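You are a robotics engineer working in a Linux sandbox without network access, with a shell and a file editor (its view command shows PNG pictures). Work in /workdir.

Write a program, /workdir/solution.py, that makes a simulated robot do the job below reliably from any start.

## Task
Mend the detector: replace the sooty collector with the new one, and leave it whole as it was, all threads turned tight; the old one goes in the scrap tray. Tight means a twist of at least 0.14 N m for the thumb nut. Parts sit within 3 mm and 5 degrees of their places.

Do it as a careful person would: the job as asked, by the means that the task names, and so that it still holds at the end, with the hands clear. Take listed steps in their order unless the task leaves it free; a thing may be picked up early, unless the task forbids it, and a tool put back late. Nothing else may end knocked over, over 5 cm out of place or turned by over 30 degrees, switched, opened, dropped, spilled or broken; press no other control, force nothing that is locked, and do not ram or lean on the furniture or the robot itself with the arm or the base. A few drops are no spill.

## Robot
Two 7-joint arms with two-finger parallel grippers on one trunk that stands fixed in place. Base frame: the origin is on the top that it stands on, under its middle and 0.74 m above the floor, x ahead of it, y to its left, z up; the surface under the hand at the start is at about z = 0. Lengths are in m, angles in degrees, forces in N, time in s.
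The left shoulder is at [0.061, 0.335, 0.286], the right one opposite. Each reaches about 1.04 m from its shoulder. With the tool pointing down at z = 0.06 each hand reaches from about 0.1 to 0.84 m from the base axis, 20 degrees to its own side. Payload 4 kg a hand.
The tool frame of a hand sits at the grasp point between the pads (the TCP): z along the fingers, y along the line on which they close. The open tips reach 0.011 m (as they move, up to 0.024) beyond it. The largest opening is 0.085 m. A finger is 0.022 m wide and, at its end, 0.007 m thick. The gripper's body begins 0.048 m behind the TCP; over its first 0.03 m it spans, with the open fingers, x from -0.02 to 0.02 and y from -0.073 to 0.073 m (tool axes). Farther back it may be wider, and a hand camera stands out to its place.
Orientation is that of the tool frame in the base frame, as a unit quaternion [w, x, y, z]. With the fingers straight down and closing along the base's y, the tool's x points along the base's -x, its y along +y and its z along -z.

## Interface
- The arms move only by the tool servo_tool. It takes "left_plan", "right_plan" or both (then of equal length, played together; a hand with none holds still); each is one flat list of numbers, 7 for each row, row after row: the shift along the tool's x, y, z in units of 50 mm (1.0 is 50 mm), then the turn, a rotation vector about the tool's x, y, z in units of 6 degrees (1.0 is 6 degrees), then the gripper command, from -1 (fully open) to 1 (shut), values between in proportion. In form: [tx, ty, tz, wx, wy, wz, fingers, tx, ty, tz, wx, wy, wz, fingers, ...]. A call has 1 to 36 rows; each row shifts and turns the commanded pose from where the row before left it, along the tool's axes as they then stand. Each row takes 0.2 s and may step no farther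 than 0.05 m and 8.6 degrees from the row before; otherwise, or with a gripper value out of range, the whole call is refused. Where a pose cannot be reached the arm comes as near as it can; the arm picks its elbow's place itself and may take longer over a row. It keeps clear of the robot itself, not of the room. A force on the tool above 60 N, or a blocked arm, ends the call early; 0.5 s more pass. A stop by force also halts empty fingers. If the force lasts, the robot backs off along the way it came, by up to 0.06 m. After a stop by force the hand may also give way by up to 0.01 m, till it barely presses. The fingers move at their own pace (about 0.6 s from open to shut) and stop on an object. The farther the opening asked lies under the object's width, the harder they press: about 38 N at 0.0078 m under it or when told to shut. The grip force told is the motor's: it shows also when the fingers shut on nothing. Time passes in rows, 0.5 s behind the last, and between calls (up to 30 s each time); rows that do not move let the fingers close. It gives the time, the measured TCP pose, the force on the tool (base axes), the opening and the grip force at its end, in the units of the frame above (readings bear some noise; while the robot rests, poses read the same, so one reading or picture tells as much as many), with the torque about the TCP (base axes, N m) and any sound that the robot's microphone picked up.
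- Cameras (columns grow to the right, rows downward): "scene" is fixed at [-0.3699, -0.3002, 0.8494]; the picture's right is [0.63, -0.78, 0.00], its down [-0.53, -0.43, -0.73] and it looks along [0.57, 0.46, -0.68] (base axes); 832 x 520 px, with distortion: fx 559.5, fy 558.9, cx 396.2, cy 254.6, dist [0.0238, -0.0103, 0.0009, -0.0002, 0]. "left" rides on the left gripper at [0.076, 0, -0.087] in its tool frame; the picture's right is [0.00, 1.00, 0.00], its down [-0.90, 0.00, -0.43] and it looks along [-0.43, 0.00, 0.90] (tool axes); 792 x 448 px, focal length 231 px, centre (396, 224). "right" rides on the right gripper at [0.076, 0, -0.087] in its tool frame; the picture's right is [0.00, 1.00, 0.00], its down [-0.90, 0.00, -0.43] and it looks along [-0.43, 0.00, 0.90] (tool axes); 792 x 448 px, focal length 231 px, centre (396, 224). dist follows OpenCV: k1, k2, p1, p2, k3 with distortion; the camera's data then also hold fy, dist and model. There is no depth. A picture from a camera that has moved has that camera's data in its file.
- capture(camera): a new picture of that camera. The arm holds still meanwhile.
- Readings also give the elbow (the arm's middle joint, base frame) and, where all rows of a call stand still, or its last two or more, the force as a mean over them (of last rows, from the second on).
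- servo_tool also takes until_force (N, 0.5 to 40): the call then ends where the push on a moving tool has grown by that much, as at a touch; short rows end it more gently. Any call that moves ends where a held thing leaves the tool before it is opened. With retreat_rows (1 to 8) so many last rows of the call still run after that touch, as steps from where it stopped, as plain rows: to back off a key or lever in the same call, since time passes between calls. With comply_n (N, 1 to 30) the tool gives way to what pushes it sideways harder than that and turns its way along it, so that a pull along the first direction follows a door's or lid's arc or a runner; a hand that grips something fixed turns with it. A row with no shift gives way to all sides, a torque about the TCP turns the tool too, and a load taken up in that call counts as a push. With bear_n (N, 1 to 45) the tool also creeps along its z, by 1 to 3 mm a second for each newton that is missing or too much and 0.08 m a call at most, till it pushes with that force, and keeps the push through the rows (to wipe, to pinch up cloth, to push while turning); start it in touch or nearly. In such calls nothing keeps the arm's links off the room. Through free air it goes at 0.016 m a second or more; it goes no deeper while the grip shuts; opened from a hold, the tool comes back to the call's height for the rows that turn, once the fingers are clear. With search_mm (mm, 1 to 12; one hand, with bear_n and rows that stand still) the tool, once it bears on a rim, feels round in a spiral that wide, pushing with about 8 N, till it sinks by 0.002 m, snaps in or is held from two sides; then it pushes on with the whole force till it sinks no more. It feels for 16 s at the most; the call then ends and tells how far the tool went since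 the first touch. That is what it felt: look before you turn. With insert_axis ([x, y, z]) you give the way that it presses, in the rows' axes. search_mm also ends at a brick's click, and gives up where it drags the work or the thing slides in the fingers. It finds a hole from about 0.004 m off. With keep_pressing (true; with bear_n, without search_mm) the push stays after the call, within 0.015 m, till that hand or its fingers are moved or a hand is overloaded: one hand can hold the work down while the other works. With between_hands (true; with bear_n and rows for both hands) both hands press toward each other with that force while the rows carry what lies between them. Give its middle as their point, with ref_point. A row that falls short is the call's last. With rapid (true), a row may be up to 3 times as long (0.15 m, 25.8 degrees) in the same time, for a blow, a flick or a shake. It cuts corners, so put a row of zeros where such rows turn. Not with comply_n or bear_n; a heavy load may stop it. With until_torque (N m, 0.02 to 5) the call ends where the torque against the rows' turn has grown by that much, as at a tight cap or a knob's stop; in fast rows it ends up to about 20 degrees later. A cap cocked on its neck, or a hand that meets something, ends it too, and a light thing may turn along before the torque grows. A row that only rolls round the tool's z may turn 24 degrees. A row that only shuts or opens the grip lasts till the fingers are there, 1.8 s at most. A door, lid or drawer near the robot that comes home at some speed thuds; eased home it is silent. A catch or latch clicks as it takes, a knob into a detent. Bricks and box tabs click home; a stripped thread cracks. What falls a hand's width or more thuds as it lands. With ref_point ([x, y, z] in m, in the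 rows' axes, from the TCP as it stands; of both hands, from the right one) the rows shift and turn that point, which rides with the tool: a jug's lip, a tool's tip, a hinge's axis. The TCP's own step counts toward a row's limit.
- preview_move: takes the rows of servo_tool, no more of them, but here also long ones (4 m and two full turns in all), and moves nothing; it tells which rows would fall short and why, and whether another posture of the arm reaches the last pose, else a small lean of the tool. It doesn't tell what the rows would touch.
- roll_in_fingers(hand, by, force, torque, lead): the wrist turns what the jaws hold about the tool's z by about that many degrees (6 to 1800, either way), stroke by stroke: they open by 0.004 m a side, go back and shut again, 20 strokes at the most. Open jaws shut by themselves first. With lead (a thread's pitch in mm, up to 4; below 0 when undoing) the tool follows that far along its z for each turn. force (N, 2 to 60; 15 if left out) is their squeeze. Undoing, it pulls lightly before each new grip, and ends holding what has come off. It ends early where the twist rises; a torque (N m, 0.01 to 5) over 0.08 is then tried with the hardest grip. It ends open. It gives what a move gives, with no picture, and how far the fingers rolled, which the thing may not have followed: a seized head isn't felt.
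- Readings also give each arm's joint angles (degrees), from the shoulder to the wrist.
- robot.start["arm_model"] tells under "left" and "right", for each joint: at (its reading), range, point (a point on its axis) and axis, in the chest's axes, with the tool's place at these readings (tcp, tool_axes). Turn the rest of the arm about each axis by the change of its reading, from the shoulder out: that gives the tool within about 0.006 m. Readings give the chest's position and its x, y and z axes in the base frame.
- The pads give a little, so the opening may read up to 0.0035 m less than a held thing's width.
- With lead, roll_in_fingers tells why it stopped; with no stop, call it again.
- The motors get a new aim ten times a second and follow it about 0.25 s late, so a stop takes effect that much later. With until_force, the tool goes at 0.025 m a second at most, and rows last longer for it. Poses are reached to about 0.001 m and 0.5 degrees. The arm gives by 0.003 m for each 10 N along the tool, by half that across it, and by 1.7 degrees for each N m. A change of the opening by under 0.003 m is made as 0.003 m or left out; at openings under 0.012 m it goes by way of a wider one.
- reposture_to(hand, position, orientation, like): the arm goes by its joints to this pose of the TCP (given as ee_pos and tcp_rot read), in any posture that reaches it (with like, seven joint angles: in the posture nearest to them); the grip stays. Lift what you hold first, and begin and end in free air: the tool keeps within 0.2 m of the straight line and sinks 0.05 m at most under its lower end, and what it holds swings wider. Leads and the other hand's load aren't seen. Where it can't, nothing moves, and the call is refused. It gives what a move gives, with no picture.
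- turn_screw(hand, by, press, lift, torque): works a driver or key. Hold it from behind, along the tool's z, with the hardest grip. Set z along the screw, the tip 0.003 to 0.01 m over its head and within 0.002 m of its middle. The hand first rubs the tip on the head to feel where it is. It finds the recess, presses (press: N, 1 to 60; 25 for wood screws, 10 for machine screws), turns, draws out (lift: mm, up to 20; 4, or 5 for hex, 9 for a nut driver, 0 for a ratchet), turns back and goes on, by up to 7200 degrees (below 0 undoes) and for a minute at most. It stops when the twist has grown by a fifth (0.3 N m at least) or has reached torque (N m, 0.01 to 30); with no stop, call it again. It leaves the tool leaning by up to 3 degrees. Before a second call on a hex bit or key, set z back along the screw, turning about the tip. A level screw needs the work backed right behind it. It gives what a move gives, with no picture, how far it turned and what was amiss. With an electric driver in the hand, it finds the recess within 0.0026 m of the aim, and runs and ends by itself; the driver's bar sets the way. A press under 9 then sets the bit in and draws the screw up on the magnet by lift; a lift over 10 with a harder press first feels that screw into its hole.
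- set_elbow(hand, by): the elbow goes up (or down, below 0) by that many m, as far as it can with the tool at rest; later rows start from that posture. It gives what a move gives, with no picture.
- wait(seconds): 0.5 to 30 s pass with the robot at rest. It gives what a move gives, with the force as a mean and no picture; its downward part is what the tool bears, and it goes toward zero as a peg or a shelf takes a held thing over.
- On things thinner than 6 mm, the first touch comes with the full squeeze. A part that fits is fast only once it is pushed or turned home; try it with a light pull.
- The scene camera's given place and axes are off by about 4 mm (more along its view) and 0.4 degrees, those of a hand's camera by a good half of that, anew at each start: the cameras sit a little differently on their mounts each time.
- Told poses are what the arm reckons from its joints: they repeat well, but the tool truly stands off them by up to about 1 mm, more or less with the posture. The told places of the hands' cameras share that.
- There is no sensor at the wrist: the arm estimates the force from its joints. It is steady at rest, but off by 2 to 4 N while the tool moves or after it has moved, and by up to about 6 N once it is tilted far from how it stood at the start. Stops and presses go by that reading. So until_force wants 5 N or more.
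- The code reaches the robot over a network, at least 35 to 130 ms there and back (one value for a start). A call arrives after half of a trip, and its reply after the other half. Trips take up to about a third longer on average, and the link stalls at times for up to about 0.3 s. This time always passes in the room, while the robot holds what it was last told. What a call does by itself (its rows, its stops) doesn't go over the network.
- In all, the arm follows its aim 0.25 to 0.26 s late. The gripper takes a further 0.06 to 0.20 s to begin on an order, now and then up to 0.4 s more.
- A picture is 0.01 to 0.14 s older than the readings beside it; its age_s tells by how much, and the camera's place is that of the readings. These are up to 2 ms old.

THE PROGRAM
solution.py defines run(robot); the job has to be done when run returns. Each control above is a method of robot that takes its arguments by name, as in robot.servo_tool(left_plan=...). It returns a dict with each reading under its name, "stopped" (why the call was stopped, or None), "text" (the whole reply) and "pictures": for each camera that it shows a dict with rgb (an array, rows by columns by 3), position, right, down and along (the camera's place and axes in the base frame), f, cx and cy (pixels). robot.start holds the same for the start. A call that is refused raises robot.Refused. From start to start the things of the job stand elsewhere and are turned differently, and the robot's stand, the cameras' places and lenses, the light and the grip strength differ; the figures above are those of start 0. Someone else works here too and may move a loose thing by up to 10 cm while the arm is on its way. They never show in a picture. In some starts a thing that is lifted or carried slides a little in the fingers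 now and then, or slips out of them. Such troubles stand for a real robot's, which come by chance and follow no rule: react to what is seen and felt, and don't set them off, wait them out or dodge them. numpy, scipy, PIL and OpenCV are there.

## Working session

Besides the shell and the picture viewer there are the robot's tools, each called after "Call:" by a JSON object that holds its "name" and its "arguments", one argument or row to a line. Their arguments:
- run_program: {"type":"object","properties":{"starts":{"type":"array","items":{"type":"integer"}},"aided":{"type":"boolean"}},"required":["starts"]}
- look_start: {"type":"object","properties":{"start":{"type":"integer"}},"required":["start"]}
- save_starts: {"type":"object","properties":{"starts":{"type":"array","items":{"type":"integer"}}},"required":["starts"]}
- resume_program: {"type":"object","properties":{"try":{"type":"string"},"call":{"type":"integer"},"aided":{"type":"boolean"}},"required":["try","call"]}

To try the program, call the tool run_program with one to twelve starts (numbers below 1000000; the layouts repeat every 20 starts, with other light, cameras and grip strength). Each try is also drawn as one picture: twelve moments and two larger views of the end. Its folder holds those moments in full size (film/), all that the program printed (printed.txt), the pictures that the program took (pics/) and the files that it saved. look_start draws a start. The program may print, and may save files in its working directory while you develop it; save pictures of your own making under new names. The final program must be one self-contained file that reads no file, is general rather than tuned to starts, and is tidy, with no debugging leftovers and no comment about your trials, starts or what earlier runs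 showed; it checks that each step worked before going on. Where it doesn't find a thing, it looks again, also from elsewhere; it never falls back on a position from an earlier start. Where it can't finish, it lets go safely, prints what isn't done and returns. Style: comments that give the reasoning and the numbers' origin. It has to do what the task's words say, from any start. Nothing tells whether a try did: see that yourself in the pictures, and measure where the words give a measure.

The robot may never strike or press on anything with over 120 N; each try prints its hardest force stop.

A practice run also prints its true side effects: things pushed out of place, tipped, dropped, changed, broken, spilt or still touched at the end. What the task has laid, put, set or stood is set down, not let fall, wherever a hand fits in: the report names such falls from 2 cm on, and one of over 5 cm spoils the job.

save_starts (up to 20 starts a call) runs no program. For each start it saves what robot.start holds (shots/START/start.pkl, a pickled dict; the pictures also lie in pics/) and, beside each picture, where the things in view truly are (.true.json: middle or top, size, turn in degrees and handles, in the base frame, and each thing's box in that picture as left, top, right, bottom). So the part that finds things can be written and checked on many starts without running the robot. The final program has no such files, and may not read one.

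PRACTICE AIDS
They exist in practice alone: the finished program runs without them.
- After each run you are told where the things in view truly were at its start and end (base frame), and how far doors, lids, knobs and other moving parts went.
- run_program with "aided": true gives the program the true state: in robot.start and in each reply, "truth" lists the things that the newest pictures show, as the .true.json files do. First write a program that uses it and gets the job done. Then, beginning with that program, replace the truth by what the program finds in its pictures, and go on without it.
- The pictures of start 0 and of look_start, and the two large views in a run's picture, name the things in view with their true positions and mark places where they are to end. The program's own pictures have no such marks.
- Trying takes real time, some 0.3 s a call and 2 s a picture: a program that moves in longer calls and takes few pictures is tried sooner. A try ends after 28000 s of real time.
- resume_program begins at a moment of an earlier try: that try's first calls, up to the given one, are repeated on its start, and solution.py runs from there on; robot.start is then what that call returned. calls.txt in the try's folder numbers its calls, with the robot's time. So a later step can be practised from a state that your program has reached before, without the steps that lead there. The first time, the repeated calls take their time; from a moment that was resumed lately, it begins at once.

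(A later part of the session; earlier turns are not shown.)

```bash
cd /workdir && cat src/d_hand.py src/e_bench.py src/f_grasp.py
```

```text
# ------------------------------------------------------------------------------------------------
# The hand. A pose is (x, y, z, yaw, pitch): fingers down, leaned by pitch about the line on which
# they close, then turned by yaw about the vertical. Yaw is not wrapped, as the wrist winds up.
# ------------------------------------------------------------------------------------------------

SHUT = 1.0
TIPS = 0.024          # how far the fingertips reach beyond the TCP when they are nearly shut
PAD = 0.011           # half a finger's width
TOUCH = 6.0           # N; the force estimate wanders by 2 to 4 N while the arm moves
STROKE = 23.5         # degrees a row; a plain roll may have 24


def orientation(pose):
    return turn(pose[3], 180 + pose[4])


def yaws(start=0.0, step=15.0):
    """Yaws in steps from one, over all that the wrist might reach."""
    return wrap(start) + np.arange(-360, 361, step)


def between(start, end, step, degrees):
    """Evenly spaced poses from start (left out) to end."""
    count = max(np.linalg.norm((end - start)[:3]) / step, np.linalg.norm((end - start)[3:]) / degrees, 1)
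    return list(np.linspace(start, end, int(np.ceil(count)) + 1)[1:])


def box_points(low, high, spacing=0.008):
    """Points all over the faces of a box."""
    lines = [np.linspace(a, b, int(np.ceil((b - a) / spacing)) + 1) for a, b in zip(low, high)]
    points = np.stack(np.meshgrid(*lines), axis=-1).reshape(-1, 3)
    return points[(np.isclose(points, low) | np.isclose(points, high)).any(axis=1)]


def hand_points(opening):
    """The hand's surface in its own frame, by the robot's data sheet and a little generous."""
    half = opening / 2
    wrist = [0.047 * heading(np.arange(0, 360, 15.0)) - z * UP for z in np.arange(0.078, 0.3, 0.025)]
    pad = box_points((-PAD, half, -0.018), (PAD, half + 0.008, TIPS))
    return np.vstack([pad, pad * [1, -1, 1],
                      box_points((-0.02, -half - 0.031, -0.048), (0.02, half + 0.031, -0.018)),   # links
                      box_points((-0.02, -0.073, -0.09), (0.02, 0.073, -0.048)),                  # body
                      box_points((0.04, -0.047, -0.125), (0.095, 0.047, -0.078), 0.012),          # camera
                      *wrist])


class Hand:
    def __init__(self, robot, side):
        self.robot, self.side = robot, side
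        self.shoulder = np.array([0.061, 0.335 if side == "left" else -0.335, 0.286])
        model = robot.start["arm_model"][side]
        # The arms mirror each other: the last joint counts with the yaw on one, against it on the other.
        self.joint_sense = -np.sign(np.dot(model["axis"][6], model["tool_axes"][2]))
        self.mount = np.zeros(6)
        self.table_colour = None
        self.fingers = -1.0
        self.holding = False
        self.wrist_offset = None
        self.read(robot.start)

    def read(self, reply):
        w, x, y, z = reply[self.side + "_tcp_rot"]
        self.axes = Rotation.from_quat([x, y, z, w]).as_matrix()
        yaw = np.degrees(np.arctan2(-self.axes[0, 1], self.axes[1, 1]))
        pitch = np.degrees(np.arctan2(self.axes[2, 0], -self.axes[2, 2]))
        self.pose = np.r_[reply[self.side + "_ee_pos"], yaw, pitch]
        # The last joint tells which of the yaws a full turn apart this is.
        joint = self.joint_sense * reply[self.side + "_joint angles"][6]
        if self.wrist_offset is not None:
            self.pose[3] += 360 * round((joint - self.wrist_turn(self.pose)) / 360)
        self.wrist_offset = joint - self.pose[3] + self.swing(self.pose)
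        self.opening = reply[self.side + "_opening"]
        self.stopped = reply.get("stopped")

    def look(self):
        self.read(self.robot.wait(seconds=0.5))     # the arm creeps on for a moment after a move
        view = View(self.robot.capture(camera=self.side)["pictures"][self.side], self.mount, self.table_colour)
        self.table_colour = view.table_colour
        return view

    def row(self, shift=(0, 0, 0), degrees=(0, 0, 0)):
        return [float(v) for v in (*np.divide(shift, 0.05), *np.divide(degrees, 6.0), self.fingers)]

    def roll(self, degrees, rate):
        count = int(abs(degrees) / (rate + 1e-9)) + 1
        return [self.row(degrees=(0, 0, degrees / count))] * count

    def rows_through(self, poses):
        position, axes, rows = self.pose[:3], self.axes, []
        for pose in poses:
            goal = orientation(pose)
            rows.append(self.row(axes.T @ (pose[:3] - position),
                                 Rotation.from_matrix(axes.T @ goal).as_rotvec(degrees=True)))
            position, axes = pose[:3], goal
        return rows

    def play(self, rows, **options):
        """Run the rows; True if the robot ended them early."""
        for first in range(0, len(rows), 36):
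            plan = [value for row in rows[first:first + 36] for value in row]
            self.read(self.robot.servo_tool(**{self.side + "_plan": plan}, **options))
            if self.holding and (self.opening < 0.005 or "left the tool" in (self.stopped or "")):
                self.holding = False
                raise Lost
            if self.stopped:
                return True
        return False

    def move(self, *corners, step=0.04):
        """Through free air, resting for a row at each corner so that it isn't cut."""
        poses = [self.pose]
        for corner in corners:
            if len(poses) == 1 or not np.allclose(corner, poses[-1]):
                poses += between(poses[-1], corner, step, 7.5) + [corner]
        if self.play(self.rows_through(poses[1:])):
            raise Failure(f"the arm was stopped on its way: {self.stopped}")

    def feel(self, z, force=TOUCH, step=0.003, over=None):
        """Straight up or down to z, above the pose `over`; True if it met something before."""
        goal = raised(self.pose if over is None else over, z)
        return self.play(self.rows_through(between(self.pose, goal, step, 7.5)), until_force=force)

    def set_opening(self, opening):
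        """Shut with the full force for None, else go to that opening."""
        self.holding = False
        fingers = SHUT if opening is None else 1 - 2 * opening / 0.085
        if fingers != self.fingers:
            self.fingers = fingers
            self.play([self.row()])

    def twist(self, degrees, rate=STROKE, **options):
        """Shut the fingers and roll the wrist, above 0 the way that tightens; returns how far."""
        start, self.fingers, self.holding = self.pose[3], SHUT, True
        self.play([self.row()] + self.roll(degrees, rate), **options)
        return start - self.pose[3]

    def wind_back(self, pose, opening):
        """Open the fingers, centre them on a pose's point and roll back to its yaw."""
        self.fingers, self.holding = 1 - 2 * opening / 0.085, False
        centred = np.r_[pose[:3], self.pose[3], 0.0]
        if self.play([self.row(), *self.rows_through(between(self.pose, centred, 0.02, 7.5)),
                      *self.roll(self.pose[3] - pose[3], STROKE)]):
            raise Failure(f"the wrist was stopped: {self.stopped}")

    def can_follow(self, corners):
        """Whether the robot itself finds the whole way in reach and clear of its own body."""
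        poses = [self.pose]
        for corner in corners:
            poses += between(poses[-1], corner, 0.08, 35.0)
        plan = [value for row in self.rows_through(poses[1:]) for value in row]
        try:
            return "fall short" not in self.robot.preview_move(**{self.side + "_plan": plan})["text"]
        except self.robot.Refused:
            return False

    def swing(self, pose):
        return np.degrees(np.arctan2(pose[1] - self.shoulder[1], pose[0] - self.shoulder[0]))

    def wrist_turn(self, pose):
        """The last joint's angle to expect at a pose: it makes up for the arm's swing as well."""
        return self.wrist_offset + pose[3] - self.swing(pose)

    def may_reach(self, pose):
        """A quick guess before the robot is asked. The wrist, 0.31 behind the TCP, can't come nearer
        to the shoulder than 0.243 (the elbow's limit) nor go farther than 0.73."""
        wrist = pose[:3] - 0.31 * orientation(pose)[:, 2]
        return 0.255 < np.linalg.norm(wrist - self.shoulder) < 0.68 and abs(self.wrist_turn(pose)) < 155


# ------------------------------------------------------------------------------------------------
# The bench: what stands where, as a map of heights that the hand has to stay above.
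# ------------------------------------------------------------------------------------------------

@dataclass(eq=False)
class Part:
    kind: Kind
    name: str
    place: np.ndarray          # where it was last seen or set down
    seated: bool = True        # in its place on the detector
    seat_yaw: float = 0.0      # the yaw that it had there

    @property
    def spot(self):
        return self.kind.spot(self.place)

    @property
    def top(self):
        return self.place[2] + self.kind.span(self.place[4])[1]


class Clearance:
    """How far a set of points stays from everything in a map of heights."""

    MARGINS = (0.002, 0.004, 0.007, 0.010, 0.015, 0.022)

    def __init__(self, patch, heights):
        self.patch = patch
        grown = [cv2.dilate(heights, patch.disc(margin)) for margin in self.MARGINS]
        # No margin is kept from the table and the tray's floor, since parts are set down on them.
        self.maps = np.dstack([np.where(g > TRAY_FLOOR + 0.001, g + margin, -0.001)
                               for g, margin in zip(grown, self.MARGINS)])

    def of(self, points, pose):
        """The widest margin that these points of the hand's frame keep at a pose; 0 if none."""
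        placed = points @ orientation(pose).T + pose[:3]
        kept = (self.patch.lookup(self.maps, placed) < placed[:, 2:]).all(axis=0)
        return max([0.0] + [margin for margin, ok in zip(self.MARGINS, kept) if ok])


class Bench:
    def __init__(self, centre, yaw):
        self.patch = Patch((0.15, 0.0), 0.5, 0.002)
        self.centre, self.yaw = centre, yaw        # the detector's axis and the line of its studs
        self.tray = None                           # (point, yaw)
        self.parts = []
        self.bare = np.zeros(self.patch.xy.shape[:2], bool)
        self.unknown = np.zeros(self.bare.shape, np.float32)

    @property
    def studs(self):
        return [self.centre + side * STUD_OFFSET * heading(self.yaw)[:2] for side in (-1, 1)]

    def distance(self, centre, size=(0, 0), yaw=0.0):
        """From each cell to a rectangle, or to a point."""
        local = (self.patch.xy - centre[:2]) @ turn(yaw)[:2, :2]
        return np.linalg.norm(np.maximum(np.abs(local) - np.divide(size, 2), 0), axis=-1)

    def distance_to(self, part):
        kind, (yaw, tilt) = part.kind, part.place[3:]
        if kind is PLATE:
            return self.distance(part.place, PLATE_SIZE, yaw)
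        if tilt > 80 and tilt < 110:
            return self.distance(part.spot, (kind.height, 2 * kind.radius), yaw)
        return np.maximum(self.distance(part.spot) - kind.radius, 0)

    def in_tray(self):
        return self.distance(self.tray[0], TRAY_SIZE - 0.012, self.tray[1]) == 0

    def known_heights(self, without=()):
        heights = np.zeros(self.bare.shape, np.float32)

        def add(height, distance, radius=0.0):
            covered = distance <= radius + self.patch.step / 2
            heights[covered] = np.maximum(heights[covered], height)

        # The robot: the post's foot, plate and mast, and the feet of both arms.
        add(0.07, self.distance((0.005, 0)), 0.05)
        add(0.10, self.distance((-0.02, 0), (0.19, 0.06)))
        add(0.60, self.distance((-0.045, 0), (0.10, 0)), 0.018)
        for side in (-1, 1):
            add(0.60, self.distance((0.061, side * 0.335)), 0.048)
        # The detector: block, ears, gas pipes (taken to be on both sides), socket and studs.
        add(BLOCK_TOP, self.distance(self.centre, BLOCK_SIZE, self.yaw))
        add(0.010, self.distance(self.centre, (0.184, 0.022), self.yaw))
        add(0.022, self.distance(self.centre, (0.060, 0.100), self.yaw))
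        add(0.056, self.distance(self.centre), 0.022)
        for stud in self.studs:
            add(0.099, self.distance(stud), 0.004)
        if self.tray:
            add(TRAY_RIM, self.distance(self.tray[0], TRAY_SIZE, self.tray[1]))
            heights[self.in_tray()] = TRAY_FLOOR
        for part in self.parts:
            if part not in without:
                add(part.top, self.distance_to(part))
        return heights

    def height_under(self, part, point):
        """The top of what stands at a point, leaving out the part itself."""
        return float(self.known_heights((part,))[self.distance(point) < 0.008].max())

    def clearance(self, without=()):
        return Clearance(self.patch, np.maximum(self.known_heights(without), self.unknown))

    def map_table(self, view):
        """Find the bare table. Whatever else is large and not a known thing counts as a wall that
        leans back like the leaflet, which stands 0.265 high and 20 degrees off the vertical."""
        known = self.known_heights()
        around = self.distance(self.centre, (0.184, 0.064), self.yaw)
        self.bare = bare_table(view, self.patch, (around > 0.01) & (around < 0.03)) & (known == 0)
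        explained = np.zeros_like(self.bare)
        for z in np.arange(0, 0.25, 0.008):
            sight = self.patch.xy + (view.eye[:2] - self.patch.xy) * z / view.eye[2]
            explained |= self.patch.lookup(known, sight) > z
        explained = cv2.dilate(np.uint8(explained), self.patch.disc(0.008)) > 0
        walls = cv2.morphologyEx(np.uint8(~self.bare & ~explained), cv2.MORPH_OPEN, self.patch.disc(0.03))
        depth = cv2.distanceTransform(walls, cv2.DIST_L2, 5) * self.patch.step
        self.unknown = np.minimum(depth * np.tan(np.radians(72)), 0.275).astype(np.float32)

    def room(self, load):
        """For each cell, how far the free table reaches around it."""
        room = cv2.distanceTransform(np.uint8(self.bare), cv2.DIST_L2, 5) * self.patch.step
        room = np.minimum(room, self.distance(self.tray[0], TRAY_SIZE, self.tray[1]) - 0.01)
        for part in self.parts:
            if not part.seated and part is not load:
                # The open fingers and their links need 0.025 beside a part to take it again.
                room = np.minimum(room, self.distance_to(part) - 0.02)
        return room

    def seats(self, part):
        """The points over which a part belongs: the detector's axis, or the studs that are free."""
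        if part.kind is not NUT:
            return [self.centre]
        others = [p for p in self.parts if p.kind is NUT and p.seated and p is not part]
        return [stud for stud in self.studs if all(apart(stud, p.place) > 0.01 for p in others)]

    def footings(self, part, point, within, step):
        """The spots near a point on which a lost part may rest: on the table, in the tray, on the
        block or the plate, or anywhere along the way down to its seat."""
        others = [p for p in self.parts if p is not part]
        heights = self.known_heights((part,))
        level = np.isin(heights, np.float32([TRAY_FLOOR, BLOCK_TOP] + [p.top for p in others if p.kind is PLATE]))
        free = (level | (heights <= TRAY_RIM + 0.001)) & (self.unknown < 0.05)
        for other in others:
            free &= (self.distance_to(other) > 0.004) | (other.kind is PLATE)
        spots = Patch(point, within, step).spots(0.0)
        spots[:, 2] = self.patch.lookup(heights * level, spots)
        found = [spots[self.patch.lookup(free, spots)]]
        for seat in self.seats(part):
            if apart(seat, point) < within:
                top = self.height_under(part, seat)
                found.append(Patch(seat, 0.005, step).spots(*np.arange(part.kind.seat, top + 0.002, 0.003)))
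        return np.vstack(found)


# ------------------------------------------------------------------------------------------------
# Ways to hold a part. One that has fallen over is stood up by taking it with the hand leaning one
# way and setting it down with the hand leaning the other; one on its head takes two such turns.
# ------------------------------------------------------------------------------------------------

LEANS = np.arange(-48, 67, 6.0)     # beyond these the camera, or the wrist, would meet the table


class Option(NamedTuple):
    """A pose that the hand might go to."""
    cost: float
    pose: np.ndarray
    tilt: float = 0.0      # for a grasp: the tilt at which the part is then to be set down


@lru_cache(maxsize=None)
def hold(kind, tilt, lean, goal):
    """The deepest hold that keeps the tips off the table both now and with the part turned to the
    tilt `goal`: the TCP from the part's foot, in the hand's yaw, and the length that the pads cover."""

    def lowest_tcp(part_tilt, pitch):
        below, above = kind.span(part_tilt)
        tips = 0.0015 - below if part_tilt % 180 else above - kind.reach
        return tips + TIPS * np.cos(np.radians(pitch)) + PAD * abs(np.sin(np.radians(pitch)))

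    axes, axis = turn(0, 180 + lean), turn(0, tilt)[:, 2]
    if goal == tilt:
        # With no turn to make, the pads are centred on the stretch that they may hold.
        middle = kind.reach / 2 if abs(tilt) == 180 else kind.height - kind.reach / 2
        direction, value = axes[:, 0], axes[:, 0] @ axis * middle
    else:
        direction, value = turn(0, goal - tilt)[2], lowest_tcp(goal, lean + goal - tilt)
    tcp = np.linalg.solve([UP, (0, 1, 0), direction], [lowest_tcp(tilt, lean), 0, value])
    held = (np.outer(np.arange(*kind.sections[-1][1:], 0.0005), axis) - tcp) @ axes
    return tcp, 0.0005 * np.sum((np.abs(held[:, 0]) < PAD) & (held[:, 2] < TIPS))


def grasps(kind, place, pitch):
    """The ways to take a part. Best is one that has it upright with the hand at `pitch`, and at
    the part's own yaw, as the hand then retraces the poses in which it took it off and set it down."""
    options = []
    for sense in (1, -1) if place[4] else (1,):
        tilt = sense * place[4]
        if place[4] % 180:
            turned = yaws(place[3] + 90 * (1 - sense), 360)
        else:
            turned = yaws(place[3], 180 if kind is PLATE else 15)
        for lean in LEANS:
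            for goal in sense * np.array([t for t in kind.tilts if t == place[4] or t < place[4] - 35]):
                put = lean + goal - tilt
                if LEANS[0] <= put <= LEANS[-1]:
                    tcp, covered = hold(kind, tilt, lean, goal)
                    if tilt:
                        # Each further turn or move costs 10; a short hold is a weak one.
                        cost = 10 * (abs(goal) > 0) + 10 * (goal == tilt) + max(abs(lean), abs(put)) / 30
                        cost += 0.02 / max(covered, 0.001)
                    else:
                        cost = abs(lean - pitch) / 10 + 3 * (lean != pitch)
                    options += [Option(cost + 0.7 * (abs(wrap(yaw - place[3])) > 1),
                                       np.r_[place[:3] + turn(yaw) @ tcp, yaw, lean], goal)
                                for yaw in turned if covered > 0.002]
    return options


@dataclass
class Load:
    """A part in the hand."""
    part: Part
    foot: np.ndarray       # the middle of its foot in the hand's frame
    yaw: float             # its yaw less the hand's
    pitch: float           # the hand's pitch at which it stands upright
    tilt: float = 0.0      # at which it is to be set down
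    exact: bool = False    # measured on the table and taken straight from above, so fit to be put in

    def place(self, pose):
        return np.r_[pose[:3] + orientation(pose) @ self.foot, pose[3] + self.yaw, pose[4] - self.pitch]

    def pose(self, spot, yaw):
        """The hand's pose, at this yaw, in which the part rests on a spot."""
        pose = np.r_[self.part.kind.resting(np.array(spot), yaw, self.tilt)[:4], self.pitch + self.tilt]
        pose[:3] -= orientation(pose) @ self.foot
        return pose

    def released(self, pose):
        """Its place once it is let go in this pose."""
        yaw = pose[3] + (self.yaw if self.tilt == 0 else 180 * (self.tilt < 0))
        return self.part.kind.resting(self.part.kind.spot(self.place(pose)), yaw, abs(self.tilt))

    def points(self, slide=0.0):
        """Its surface in the hand's frame, and again slid down the fingers."""
        kind = self.part.kind
        if kind is PLATE:
            surface = box_points((*-PLATE_SIZE / 2, 0.002), (*PLATE_SIZE / 2, kind.height))
        else:
            surface = np.vstack([radius * heading(np.arange(0, 360, 30.0)) + h * UP for radius, low, high in kind.sections
                                 for h in np.linspace(low, high, 4)])
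        points = surface @ turn(0, 180 + self.pitch) + self.foot
        return np.vstack([points, points + slide * UP])
```

```bash
cd /workdir && sed -n 1,330p src/g_job.py
```

```text
# ------------------------------------------------------------------------------------------------
# The job.
# ------------------------------------------------------------------------------------------------

SURVEY = np.array([0.18, 0.0, 0.33, 0.0, 0.0])   # sees the table between the arms, from over the leaflet
LOOKOUTS = ((0.2, 0.0), (0.2, 0.16), (0.2, -0.16), (0.08, 0.12), (0.08, -0.12), (0.34, -0.16), (0.34, 0.16))
HOVER = 0.05             # above a grasp: the tips clear the part, and the camera sees it from near
LEAD, SEEN = 0.25, 0.33  # scores worth a closer look, and good enough to go by
THREAD = 2200.0          # degrees from tight to off: a good six turns
TIGHT = 0.3              # N m; twice the 0.14 asked for, as the wrist's estimate errs by up to 0.15


class Job:
    def __init__(self, robot):
        self.robot = robot
        # The arm that starts over the middle of the table does the work.
        self.side, self.idle = sorted(("left", "right"), key=lambda side: abs(robot.start[side + "_ee_pos"][1]))
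        self.hand = Hand(robot, self.side)
        self.bench = self.load = None

    # -- Getting about -----------------------------------------------------------------------------

    def clearance(self, *without):
        return self.bench.clearance((*without, *([self.load.part] if self.load else [])))

    def route(self, goal, clearance, beyond):
        """Corners of a way to the goal: up, level (if need be round by the front) and down again, no
        higher than it takes to pass everything by 0.01. The arm must also reach the poses `beyond`."""
        hand, points = self.hand, hand_points(self.hand.opening)
        if self.load:
            # A load may slide down till its top is at the fingertips.
            points = np.vstack([points, self.load.points(slide=self.load.part.kind.reach)])
        middle = (hand.pose + goal) / 2
        detours = [[]] + [[np.r_[x, middle[1:]]] for x in (0.2, 0.28) if x > middle[0] + 0.02]
        # Next to either end the way can't be roomier than that end is.
        ends = min(clearance.of(points, hand.pose), clearance.of(points, goal), 0.01)
        low, asked = max(hand.pose[2], goal[2]), 0
        for z in np.arange(low, max(low, SURVEY[2]) + 0.04, 0.02):
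            for detour in detours:
                corners = [raised(pose, z) for pose in (hand.pose, *detour, goal)]
                level = [p for a, b in zip(corners, corners[1:]) for p in between(a, b, 0.012, 8.0)]
                if all(clearance.of(points, p) >= (0.01 if 1 < i < len(level) - 2 else ends)
                       for i, p in enumerate(level)):
                    if hand.can_follow([*corners, goal, *beyond]):
                        return [*corners, goal]
                    asked += 1
                    overhead = [raised(p, SURVEY[2]) for p in corners]
                    if asked == 4 or (asked == 1 and not hand.can_follow([*overhead, goal, *beyond])):
                        return None
        return None

    def approach(self, options, lift, opening=None, without=(), suits=lambda pose: True):
        """Go to `lift` above the best of the options and return it; None if there is no way to any.
        Room counts as well: a margin of 0.015 adds 1 to an option's cost, one of 0.002 adds 7.5."""
        hand = self.hand
        points = hand_points(opening or hand.opening)
        points = np.vstack([points, self.load.points()]) if self.load else points
        near, way = self.clearance(*without), self.clearance()
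        ranked = []
        for option in sorted(options, key=lambda o: o.cost):
            pose = option.pose
            if len(ranked) < 300 and hand.may_reach(pose):
                margin = min(near.of(points, raised(pose, pose[2] + dz)) for dz in (0.002, lift))
                if margin and suits(pose):
                    strain = max(abs(hand.wrist_turn(pose)) - 110, 0) / 60 + abs(pose[3] - hand.pose[3]) / 400
                    ranked.append((option.cost + 0.015 / min(margin, 0.015) + strain, option))
        for _, option in sorted(ranked, key=lambda entry: entry[0])[:60]:
            pose = option.pose
            # A pose from which the hand couldn't rise again, as under the other arm, is a trap.
            corners = self.route(raised(pose, pose[2] + lift), way, [pose, raised(pose, max(pose[2], 0.18))])
            if corners:
                hand.move(*corners)
                return option
        return None

    def look_from(self, point, z, count=1):
        """Pictures from different sides with the fingers over a point, or as near as there is room."""
        views, used = [], []
        for _ in range(count):
            options = [Option(dz * 20 + abs(pitch) / 20, np.array([*point[:2], z + dz, yaw, pitch]))
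                       for dz in (0, 0.03, 0.06, 0.1) for pitch in (0, -15, 15, -30, 30) for yaw in yaws(0, 30)
                       if all(abs(wrap(yaw - other)) > 80 for other in used)]
            if self.approach(options, 0.0):
                used.append(self.hand.pose[3])
                views.append(self.hand.look())
        return views

    # -- Finding things ----------------------------------------------------------------------------

    def fold_idle_arm(self):
        """Swing the idle arm to its side, with the upper arm leaning outward instead of over the table."""
        outward = 1 if self.idle == "left" else -1
        self.robot.reposture_to(hand=self.idle, position=[0.25, 0.68 * outward, 0.42], orientation=[0, 0, 1, 0],
                                like=[-105, 36, -90, 75, 37, 104, -155])

    def find_detector(self):
        """Look over the table for the blue plate; returns the picture."""
        hand, patch = self.hand, Patch((0.15, 0), 0.45, 0.003)
        for shift in ((0, 0), (0.1, 0), (0, 0.1), (0, -0.1)):
            corners = [raised(hand.pose, max(hand.pose[2], SURVEY[2])), SURVEY + [*shift, 0, 0, 0]]
            if hand.can_follow(corners):
                hand.move(*corners)
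                view = hand.look()
                # A whole plate scores about 0.6, as the nuts and the chimney cover the rest.
                blue = tinted(view, patch, PLATE.seat + PLATE.height, "brass", -1)
                score, centre, yaw = find_rectangle(blue, patch, PLATE_SIZE)
                if score > 0.45:
                    self.bench = Bench(centre, yaw)
                    return view
        raise Failure("could not find the detector")

    def find_tray(self, views):
        """Look for the red tray, first in the given pictures, then from other places."""
        patch = Patch((0.15, 0), 0.45, 0.003)
        for lookout in (None, *LOOKOUTS):
            for view in self.look_from(lookout, 0.28) if lookout else views:
                # Whole it scores over 0.9, half hidden by the fingers about 0.7.
                score, centre, yaw = find_rectangle(tinted(view, patch, TRAY_RIM, "red", 1), patch, TRAY_SIZE)
                if score > 0.62:
                    self.bench.tray = (centre, yaw)
                    return
        raise Failure("could not find the scrap tray")

    def measure_detector(self):
        """Calibrate the camera on the detector and put its parts on the map; returns the pictures."""
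        hand, bench, views = self.hand, self.bench, []
        for height in (0.16, 0.18):
            # Four yaws over 225 degrees, about the middle of the wrist's range.
            here = np.array([*bench.centre, height, hand.pose[3], 0.0])
            middle = here[3] - hand.wrist_turn(here)
            for turned in np.copysign(1, here[3] - middle) * np.array([140.0, 65.0, -10.0, -85.0]):
                if self.approach([Option(abs(d) / 20 + dz * 50, np.r_[here[:2], height + dz, middle + turned + d, 0])
                                  for d in (0, -20, 20, -40, 40) for dz in (0, 0.02, 0.04)], 0.0):
                    views.append(hand.look())
            if len(views) >= 3:
                (first, second, _), agree = calibrate(views, bench.centre, bench.yaw)
                if agree > 0.55:
                    bench.centre = (first + second) / 2
                    bench.yaw = float(np.degrees(np.arctan2(*(second - first)[::-1])))
                    return views
        raise Failure("could not make out the nuts and the chimney")

    def survey(self):
        self.fold_idle_arm()
        top = self.find_detector()
        bench = self.bench
        kinds = {"first thumb nut": NUT, "second thumb nut": NUT, "clamp plate": PLATE, "chimney": CHIMNEY,
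                 "insulator ring": RING, "sooty collector": SOOTY}
        bench.parts = [Part(kind, name, np.zeros(5)) for name, kind in kinds.items()]
        *self.nuts, self.plate, self.chimney, self.ring, self.old = bench.parts

        def draw_map():
            for part, point in zip(bench.parts, bench.studs + [bench.centre] * 4):
                self.seat(part, point)
            self.find_tray([top])
            bench.map_table(top)

        draw_map()
        views = self.measure_detector()
        draw_map()          # again, now with the camera's true mount
        self.new = Part(COLLECTOR, "new collector", np.array([*LOOKOUTS[0], 0.0, 0.0, 0.0]), seated=False)
        self.search(self.new, [top, *views])
        bench.parts.append(self.new)
        bench.map_table(top)

    def seat(self, part, point):
        part.place, part.seated = np.array([*point[:2], part.kind.seat, self.bench.yaw, 0.0]), True

    def sight(self, part, views, spots):
        """Update a part's place from near pictures; False if it is on none of these spots."""
        if not views or not len(spots):
            return False
        kind, yaw = part.kind, part.place[3]
        (score, place), = locate(views, kind, spots)
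        if score < SEEN:
            return False
        if place[4] % 180 == 0:
            place[3] = yaw + wrap(place[3] - yaw, 180) * (kind is PLATE)
        if place[4] == 0:
            fitted, agree = fit(views[-1:], kind, place)
            place = fitted if agree > 0.3 else place
        part.place = place
        return True

    def leads(self, part, views):
        """Places on the bench at which each of these far pictures seems to show the part, best first."""
        found = []
        for view in views:
            spots = self.bench.footings(part, view.eye, 0.3, 0.002)
            # Only what is in the picture and not bare table is worth matching.
            shown = self.bench.patch.lookup(view.sample("plain", self.bench.patch.at(0.0)), spots)
            bare = self.bench.patch.lookup(bare_table(view, self.bench.patch, self.bench.bare), spots)
            spots = spots[(np.isfinite(shown) & ~bare) | (spots[:, 2] > 0)]
            found += locate([view], part.kind, spots, count=4) if len(spots) else []
        return [place for score, place in sorted(found, key=lambda entry: -entry[0])[:4] if score > LEAD]

    def search(self, part, views=()):
        """Find a part that isn't where it was: take leads from afar and look at each from two sides."""
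        bench, kind, lost_at, tried = self.bench, part.kind, part.place, []
        part.seated = False
        for lookout in (None, lost_at[:2], *LOOKOUTS):
            if lookout is None:
                # What is lost over its seat has most likely dropped back onto it.
                leads = [np.array([*seat, bench.height_under(part, seat), 0, 0]) for seat in bench.seats(part)
                         if not views and apart(seat, lost_at) < 0.015] + self.leads(part, views)
            else:
                leads = self.leads(part, self.look_from(lookout, 0.22))
            for lead in leads:
                if all(apart(lead, place) > 0.01 for place in tried):
                    tried.append(lead)
                    part.place = lead
                    spots = bench.footings(part, part.spot, 0.02, 0.001)
                    if self.sight(part, self.look_from(part.spot, part.top + 0.06, count=2), spots):
                        for seat in bench.seats(part):
                            rise = part.place[2] - kind.seat
                            if apart(seat, part.place) < 0.004 and abs(rise) < (0.008 if kind is NUT else 0.004):
                                self.seat(part, seat)
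                        return
        raise Failure(f"could not find the {part.name}")

    # -- Taking and setting down -------------------------------------------------------------------

    def gap(self, kind, tilt=0.0):
        """The opening to come down with: 0.009 a side is ample for a part seen from near."""
        return (2 * kind.radius if tilt else kind.width) + 0.018

    def reach_for(self, part, choose):
        """Bring the open fingers down around a part in one of the ways that `choose` gives for its
        place. Returns that option and whether the part was measured well."""
        hand, bench, kind = self.hand, self.bench, part.kind
        for _ in range(6):
            planned = part.place
            hand.set_opening(self.gap(kind, planned[4]))
            stack = [p for p in bench.parts if p.seated and apart(part.place, bench.centre) < 0.06 and part.top > 0.07]
            option = self.approach(choose(planned), HOVER, without=(part, *stack))
            if not option:
                raise Failure(f"found no clear way to the {part.name}")
            above, pose = hand.look(), option.pose
            moved = [p for p in bench.parts if p is not part and not p.seated and vanished(above, p.kind, p.place)]
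            if moved:
                self.search(moved[0])
                continue
            if not part.seated:
                if not self.sight(part, [above], Patch(part.spot, 0.02, 0.001).spots(part.spot[2])):
                    raise Lost
                turned = wrap(part.place[3] - planned[3])
                if part.place[4] != planned[4] or apart(part.place, planned) > 0.006 or abs(turned) > 12:
                    continue
                pose = np.r_[part.place[:3] + turn(turned) @ (pose - planned)[:3], pose[3] + turned, pose[4]]
            hand.move(raised(pose, pose[2] + HOVER - 0.012))
            # The tips may graze the table 0.002 early; anything higher is in the way.
            hand.feel(pose[2], force=10, step=0.005, over=pose)
            if hand.pose[2] < pose[2] + 0.003:
                if part.seated or part.place[4]:
                    return option._replace(pose=pose), False
                # A second look, as it may have been moved meanwhile; the two give its height too.
                beside = hand.look()
                if not vanished(beside, kind, part.place):
                    place, agree = fit([above, beside], kind, part.place)
                    exact = agree > 0.35 and apart(place, part.place) < 0.003 and abs(place[2]) < 0.006
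                    part.place = place if exact else part.place
                    return option._replace(pose=pose), exact
            hand.move(raised(pose, pose[2] + HOVER))
        raise Failure(f"could not get the fingers around the {part.name}")

    def grip(self, part, option, measured):
        hand, kind, place = self.hand, part.kind, part.place
        hand.set_opening(None)
        widths = [2 * radius for radius, _, _ in kind.sections] if place[4] else [kind.width]
        if not min(widths) - 0.0025 < hand.opening < max(widths) + 0.0025:
            self.back_off(kind)
            raise Lost
        hand.read(self.robot.wait(seconds=0.5))
        if part.seated:
            part.seat_yaw = place[3] = option.pose[3]
        foot = orientation(hand.pose).T @ (place[:3] - hand.pose[:3])
        foot[1] = 0.0       # the jaws centre it
        if place[4]:
            tilt = np.copysign(place[4], option.tilt or 90 - abs(wrap(place[3] - hand.pose[3])))
            self.load = Load(part, foot, 0.0, hand.pose[4] - tilt, option.tilt)
        else:
            self.load = Load(part, foot, place[3] - option.pose[3], hand.pose[4], 0.0, measured and not option.pose[4])
        hand.holding = True

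    def back_off(self, kind):
        self.hand.set_opening(max(self.hand.opening, kind.width) + 0.018)
        self.load = None
        self.hand.move(raised(self.hand.pose, self.hand.pose[2] + HOVER), step=0.02)

    def take(self, part, pitch):
        """Grip a part and draw it straight up till it is clear, even should it slide in the fingers."""
        hand, kind = self.hand, part.kind
        if kind is NUT and part.seated:
            self.unscrew(part)
        else:
            self.grip(part, *self.reach_for(part, lambda place: grasps(kind, place, pitch)))
        foot = self.load.place(hand.pose)[2]
        rise = max(self.bench.height_under(part, part.spot) - foot, 0) + kind.reach + 0.005
        if hand.feel(hand.pose[2] + rise, force=20, step=0.005):
            self.back_off(kind)
            raise Lost
        part.seated = False

    def set_down(self, pose):
        """Lower the load from above a pose till it stands, and let go."""
        hand, load = self.hand, self.load
        level = load.part.kind.spot(load.place(pose))[2]
        hand.feel(pose[2] - 0.015, step=0.004, over=pose)
        load.part.place = raised(load.released(hand.pose), level + load.part.kind.span(load.tilt)[0])
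        self.back_off(load.part.kind)

    def park(self, pitch=0.0):
        """Set the load on a free piece of table from which it can be taken on."""
        hand, load, bench, kind = self.hand, self.load, self.bench, self.load.part.kind
        room, spots, options = bench.room(load.part), bench.patch.xy[::8, ::8].reshape(-1, 2), []
        length = PLATE_SIZE[0] - PLATE_SIZE[1] if kind is PLATE else kind.height * (load.tilt % 180 != 0)
        for yaw in yaws(0, 30):
            spine = np.outer((-0.5, 0, 0.5), length * heading(yaw)[:2])
            spare = bench.patch.lookup(room, spots[:, None] + spine).min(axis=1) - kind.radius - 0.005
            # Near the detector, but each mm of room around the part is worth 3 mm of way.
            costs = np.linalg.norm(spots - bench.centre, axis=1) - 3 * np.minimum(spare, 0.025)
            options += [Option(10 * cost, load.pose((*spot, 0.0), yaw))
                        for cost, spot in zip(costs[spare > 0], spots[spare > 0]) if cost < 0.45]
        gap, clearance = self.gap(kind, load.tilt), self.clearance()
        points = hand_points(gap)

        def leads_on(pose):
            """Whether the next grasp, which turns it further or delivers it, has room there."""
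            return any(hand.may_reach(o.pose) and clearance.of(points, raised(o.pose, o.pose[2] + 0.002)) >= 0.01
```

```bash
cd /workdir && sed -n '331,$p' src/g_job.py
```

```text
                       for o in grasps(kind, load.released(pose), pitch)
                       if (abs(o.tilt) < abs(load.tilt) if load.tilt else o.pose[4] == pitch))

        as_wanted = load.tilt == 0 and abs(load.pitch - pitch) < 1.5
        option = self.approach(options, kind.reach + 0.008, gap, suits=lambda pose: as_wanted or leads_on(pose))
        if not option:
            raise Failure(f"found no place to set down the {load.part.name}")
        self.set_down(option.pose)

    def carry(self, part, deliver=None, pitch=0.0):
        """Take a part and hand it to `deliver`, or else stand it on the table. If it gets lost it is
        searched for; if it can't be delivered the way it is held, it is set down and taken afresh."""
        for _ in range(12):
            try:
                self.take(part, pitch)
                upright = self.load.tilt == 0
                if deliver and deliver():
                    return
                self.park(pitch)
                if upright and not deliver:
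                    return
            except Lost:
                if self.load:
                    part.place, self.load = self.load.place(self.hand.pose), None
                self.search(part)
        raise Failure(f"could not keep hold of the {part.name}")

    # -- The scrap tray ----------------------------------------------------------------------------

    def tray_options(self, load):
        centre, yaw = self.bench.tray
        spots = [(x, y) for x in (-0.025, 0, 0.025) for y in (-0.012, 0, 0.012)]
        return [Option(20 * np.hypot(*spot), load.pose((*(centre + turn(yaw)[:2, :2] @ spot), TRAY_FLOOR), turned))
                for spot in spots for turned in yaws(0, 30)]

    def pitch_for_tray(self):
        """The least lean of the fingers on the old collector at which the arm can reach the tray."""
        clearance, points = self.clearance(), hand_points(self.gap(SOOTY))
        for pitch in sorted(LEANS, key=abs):
            foot = -hold(SOOTY, 0.0, pitch, 0.0)[0] @ turn(0, 180 + pitch)
            poses = [option.pose for option in self.tray_options(Load(self.old, foot, 0.0, pitch))]
            if sum(self.hand.may_reach(p) and clearance.of(points, raised(p, p[2] + 0.01)) >= 0.007 for p in poses) >= 6:
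                return pitch
        raise Failure("the scrap tray is out of reach")

    def set_in_tray(self):
        for _ in range(4):
            before = self.bench.tray[0]
            option = self.approach(self.tray_options(self.load), 0.07, self.gap(SOOTY))
            if not option:
                return False
            self.find_tray([self.hand.look()])
            if apart(self.bench.tray[0], before) < 0.01:
                self.set_down(option.pose)
                return True
        return False

    def scrapped(self):
        """Look whether the old collector is in the tray."""
        views = self.look_from(self.old.spot, 0.16)
        self.find_tray(views)
        if not self.sight(self.old, views, Patch(self.old.spot, 0.02, 0.001).spots(TRAY_FLOOR)):
            self.search(self.old)
        return self.bench.patch.lookup(self.bench.in_tray(), self.old.spot)

    def scrap(self):
        """See to it that the old collector is in the tray."""
        for _ in range(4):
            if not self.old.seated and self.scrapped():
                return
            self.carry(self.old, self.set_in_tray, self.pitch_for_tray())
        raise Failure("the sooty collector does not stay in the tray")

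    # -- Fitting -----------------------------------------------------------------------------------

    def load_has_slid(self):
        """Whether the part's top now shows over 0.0012 from where it was taken to be. The camera
        looks in at a slant, so sliding down the fingers shows as a shift by two thirds as much."""
        view, kind = self.hand.look(), self.load.part.kind
        believed = guess = self.load.place(self.hand.pose)
        if kind is not PLATE:
            lid = believed[2] + kind.height - 0.001
            spots = Patch(believed, 0.004, 0.001).spots(*(lid + np.arange(-kind.reach, 0.012, 0.002)))
            best = best_places([view], kind.lid, spots, [(0.0, 0.0)])[0][1]
            # The point at the believed height that lies in the same line of sight.
            ray = best[:3] + kind.height * UP - view.eye
            guess = np.r_[(view.eye + ray * (believed[2] + kind.height - view.eye[2]) / ray[2])[:2], believed[2:]]
        place, agree = fit([view], kind, guess)
        return apart(place, believed) > 0.0012 or (kind is PLATE and agree < 0.5)

    def fit_on(self, spot, turned):
        """Lower the load onto a spot of the detector, with the hand at one of these (cost, yaw).
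        False if it won't go down or has slid in the fingers; the hand is then above it again."""
        hand, load, bench, kind = self.hand, self.load, self.bench, self.load.part.kind
        if not load.exact:
            return False
        entry = bench.height_under(load.part, spot)
        lift = kind.reach + 0.004
        option = self.approach([Option(cost, load.pose(raised(spot, entry + 0.004), yaw)) for cost, yaw in turned],
                               lift, self.gap(kind), [p for p in bench.parts if p.seated])
        if not option:
            raise Failure(f"found no clear way to the detector with the {load.part.name}")
        pose = load.pose(spot, option.pose[3])
        for _ in range(3):
            if self.load_has_slid():
                break
            # The joints stick by up to 1 mm, so the aim is corrected twice on the way down.
            for height in (0.004, 0.0):
                hand.move(raised(pose, option.pose[2] + height))
            # A chamfer that guides the part feels like a touch at first, but gives way to twice that.
            for force in (TOUCH + 1, 2 * TOUCH + 2):
                if hand.pose[2] - pose[2] > 0.0015:
                    hand.feel(pose[2] - 0.005, force, step=0.0025, over=pose)
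            if hand.pose[2] - pose[2] > 0.0015:
                hand.play([hand.row()] * 2, bear_n=8, search_mm=4)
            if abs(hand.pose[2] - pose[2]) < 0.0025 and apart(hand.pose, pose) < 0.003 and not self.load_has_slid():
                return True
            hand.feel(option.pose[2] + lift, force=25, step=0.005)
            hand.move(raised(pose, option.pose[2] + lift))
        return False

    def stack(self, part):
        """Put a part on the detector's axis, if it can be done turned the way it was."""

        def deliver():
            first = part.seat_yaw - self.load.yaw
            turned = [(3 * (abs(wrap(yaw - first)) > 1), yaw) for yaw in yaws(first, 180 if part.kind is PLATE else 15)]
            if not self.fit_on(np.r_[self.bench.centre, part.kind.seat], turned):
                return False
            self.back_off(part.kind)
            self.seat(part, self.bench.centre)
            return True

        self.carry(part, deliver)

    # -- The thumb nuts ----------------------------------------------------------------------------

    def sweep(self, stud):
        """The widest turn, up to 188 degrees, that the hand can make on a stud: its pose at the end
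        from which it tightens, and the angle. The height is that of the hold on a loose nut; the
        pads then cover enough of the head all the way down its thread."""
        hand, points = self.hand, hand_points(self.gap(NUT))
        clearance = self.clearance(*[p for p in self.bench.parts if p.seated])
        pose = np.array([*stud[:2], NUT_LOOSE + NUT.height - NUT.reach + TIPS, hand.pose[3], 0.0])
        middle = pose[3] - hand.wrist_turn(pose)
        for rows in (8, 6, 4, 2):
            for shift in (0, -1, 1, -2, 2, -3, 3, -4, 4):
                poses = [np.r_[pose[:3], middle + STROKE * (shift + rows / 2 - row), 0] for row in range(rows + 1)]
                if all(hand.may_reach(p) and clearance.of(points, p) >= 0.004 for p in poses):
                    if hand.can_follow([raised(hand.pose, 0.25), raised(poses[0], 0.25), poses[0], poses[-1]]):
                        return poses[0], STROKE * rows
        raise Failure("there is no room to turn a thumb nut")

    def unscrew(self, nut):
        """Turn a nut off its stud. A light pull before each new grip tells when it is free, so a
        loose nut is never let go; ends holding it."""
        hand = self.hand
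        pose, angle = self.sweep(nut.place)
        pose[3] -= angle
        self.reach_for(nut, lambda _: [Option(0.0, pose)])
        for _ in range(int(2 * THREAD / angle)):
            hand.twist(-angle)
            if hand.stopped:
                raise Failure(f"the {nut.name} would not turn: {hand.stopped}")
            if not hand.feel(pose[2] + 0.006, force=8, step=0.003):
                self.load = Load(nut, np.array([0, 0, pose[2] - NUT_LOOSE]), 0.0, 0.0)
                return
            hand.wind_back(pose, NUT.width + 0.009)
        raise Failure(f"the {nut.name} does not come off")

    def tighten(self, pose, angle):
        """Turn the nut between the fingers till it is tight; returns how far, None if it never is.
        Side loads can feign a rise of the twist, so it has to come early in two slow strokes running."""
        hand, turned, firm, slow = self.hand, 0.0, 0, False
        while firm < 2 and turned < 1.6 * THREAD:
            stroke = hand.twist(min(angle, 80), 5, until_torque=TIGHT) if slow else hand.twist(angle, until_torque=TIGHT)
            turned += max(stroke, 5)
            firm = firm + 1 if slow and hand.stopped and stroke < 35 else 0
            slow = bool(hand.stopped)
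            hand.wind_back(pose, NUT.width + 0.009)
        self.back_off(NUT)
        return turned if firm == 2 else None

    def screw_on(self, nut, stud):
        def deliver():
            pose, angle = self.sweep(stud)
            if not self.fit_on(np.r_[stud, NUT_LOOSE], [(0, pose[3])]):
                return False
            self.load = None
            self.seat(nut, stud)
            turned = self.tighten(pose, angle)
            if turned is None or turned < 0.7 * THREAD:
                raise Lost      # it has missed its thread or jammed on it, so it has to come off again
            return True

        self.carry(nut, deliver)

    def retighten(self, nut):
        """Drawing down one end of the plate may ease the other."""
        pose, angle = self.sweep(nut.place)
        self.reach_for(nut, lambda _: [Option(0.0, pose)])
        if self.tighten(pose, angle) is None:
            raise Failure(f"the {nut.name} does not come tight")

    # -- From start to end -------------------------------------------------------------------------

    def steps(self):
        return [
            ("finding the parts", self.survey),
            ("taking off the first nut", lambda: self.carry(self.nuts[0])),
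            ("taking off the second nut", lambda: self.carry(self.nuts[1])),
            ("taking off the clamp plate", lambda: self.carry(self.plate)),
            ("taking off the chimney", lambda: self.carry(self.chimney)),
            ("taking off the insulator ring", lambda: self.carry(self.ring)),
            ("scrapping the sooty collector", self.scrap),
            ("fitting the new collector", lambda: self.stack(self.new)),
            ("fitting the insulator ring", lambda: self.stack(self.ring)),
            ("fitting the chimney", lambda: self.stack(self.chimney)),
            ("fitting the clamp plate", lambda: self.stack(self.plate)),
            ("screwing on the first nut", lambda: self.screw_on(self.nuts[0], self.bench.studs[0])),
            ("screwing on the second nut", lambda: self.screw_on(self.nuts[1], self.bench.studs[1])),
            ("tightening the first nut again", lambda: self.retighten(self.nuts[0])),
            ("checking the scrap tray", self.scrap),
        ]

    def withdraw(self):
        """Set down whatever is still in the fingers, on free table or else right below, and rise clear."""
        hand = self.hand
        for put_down in (self.park, lambda: self.set_down(raised(hand.pose, 0.02))):
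            if self.load:
                with suppress(Failure, Lost, self.robot.Refused):
                    put_down()
                self.load = self.load if hand.holding else None
        with suppress(Failure, self.robot.Refused):
            hand.set_opening(min(hand.opening + 0.018, 0.085))
            hand.feel(max(hand.pose[2], 0.25), force=20, step=0.02)


def run(robot):
    job = Job(robot)
    steps = job.steps()
    for number, (name, step) in enumerate(steps):
        try:
            step()
        except (Failure, Lost, robot.Refused) as reason:
            print(f"Stopped while {name}: {str(reason) or 'a part went missing'}.")
            print("Not done:", "; ".join(later for later, _ in steps[number:]) + ".")
            break
    else:
        print("The collector is replaced, both nuts are tight and the old collector is in the tray.")
    job.withdraw()
```

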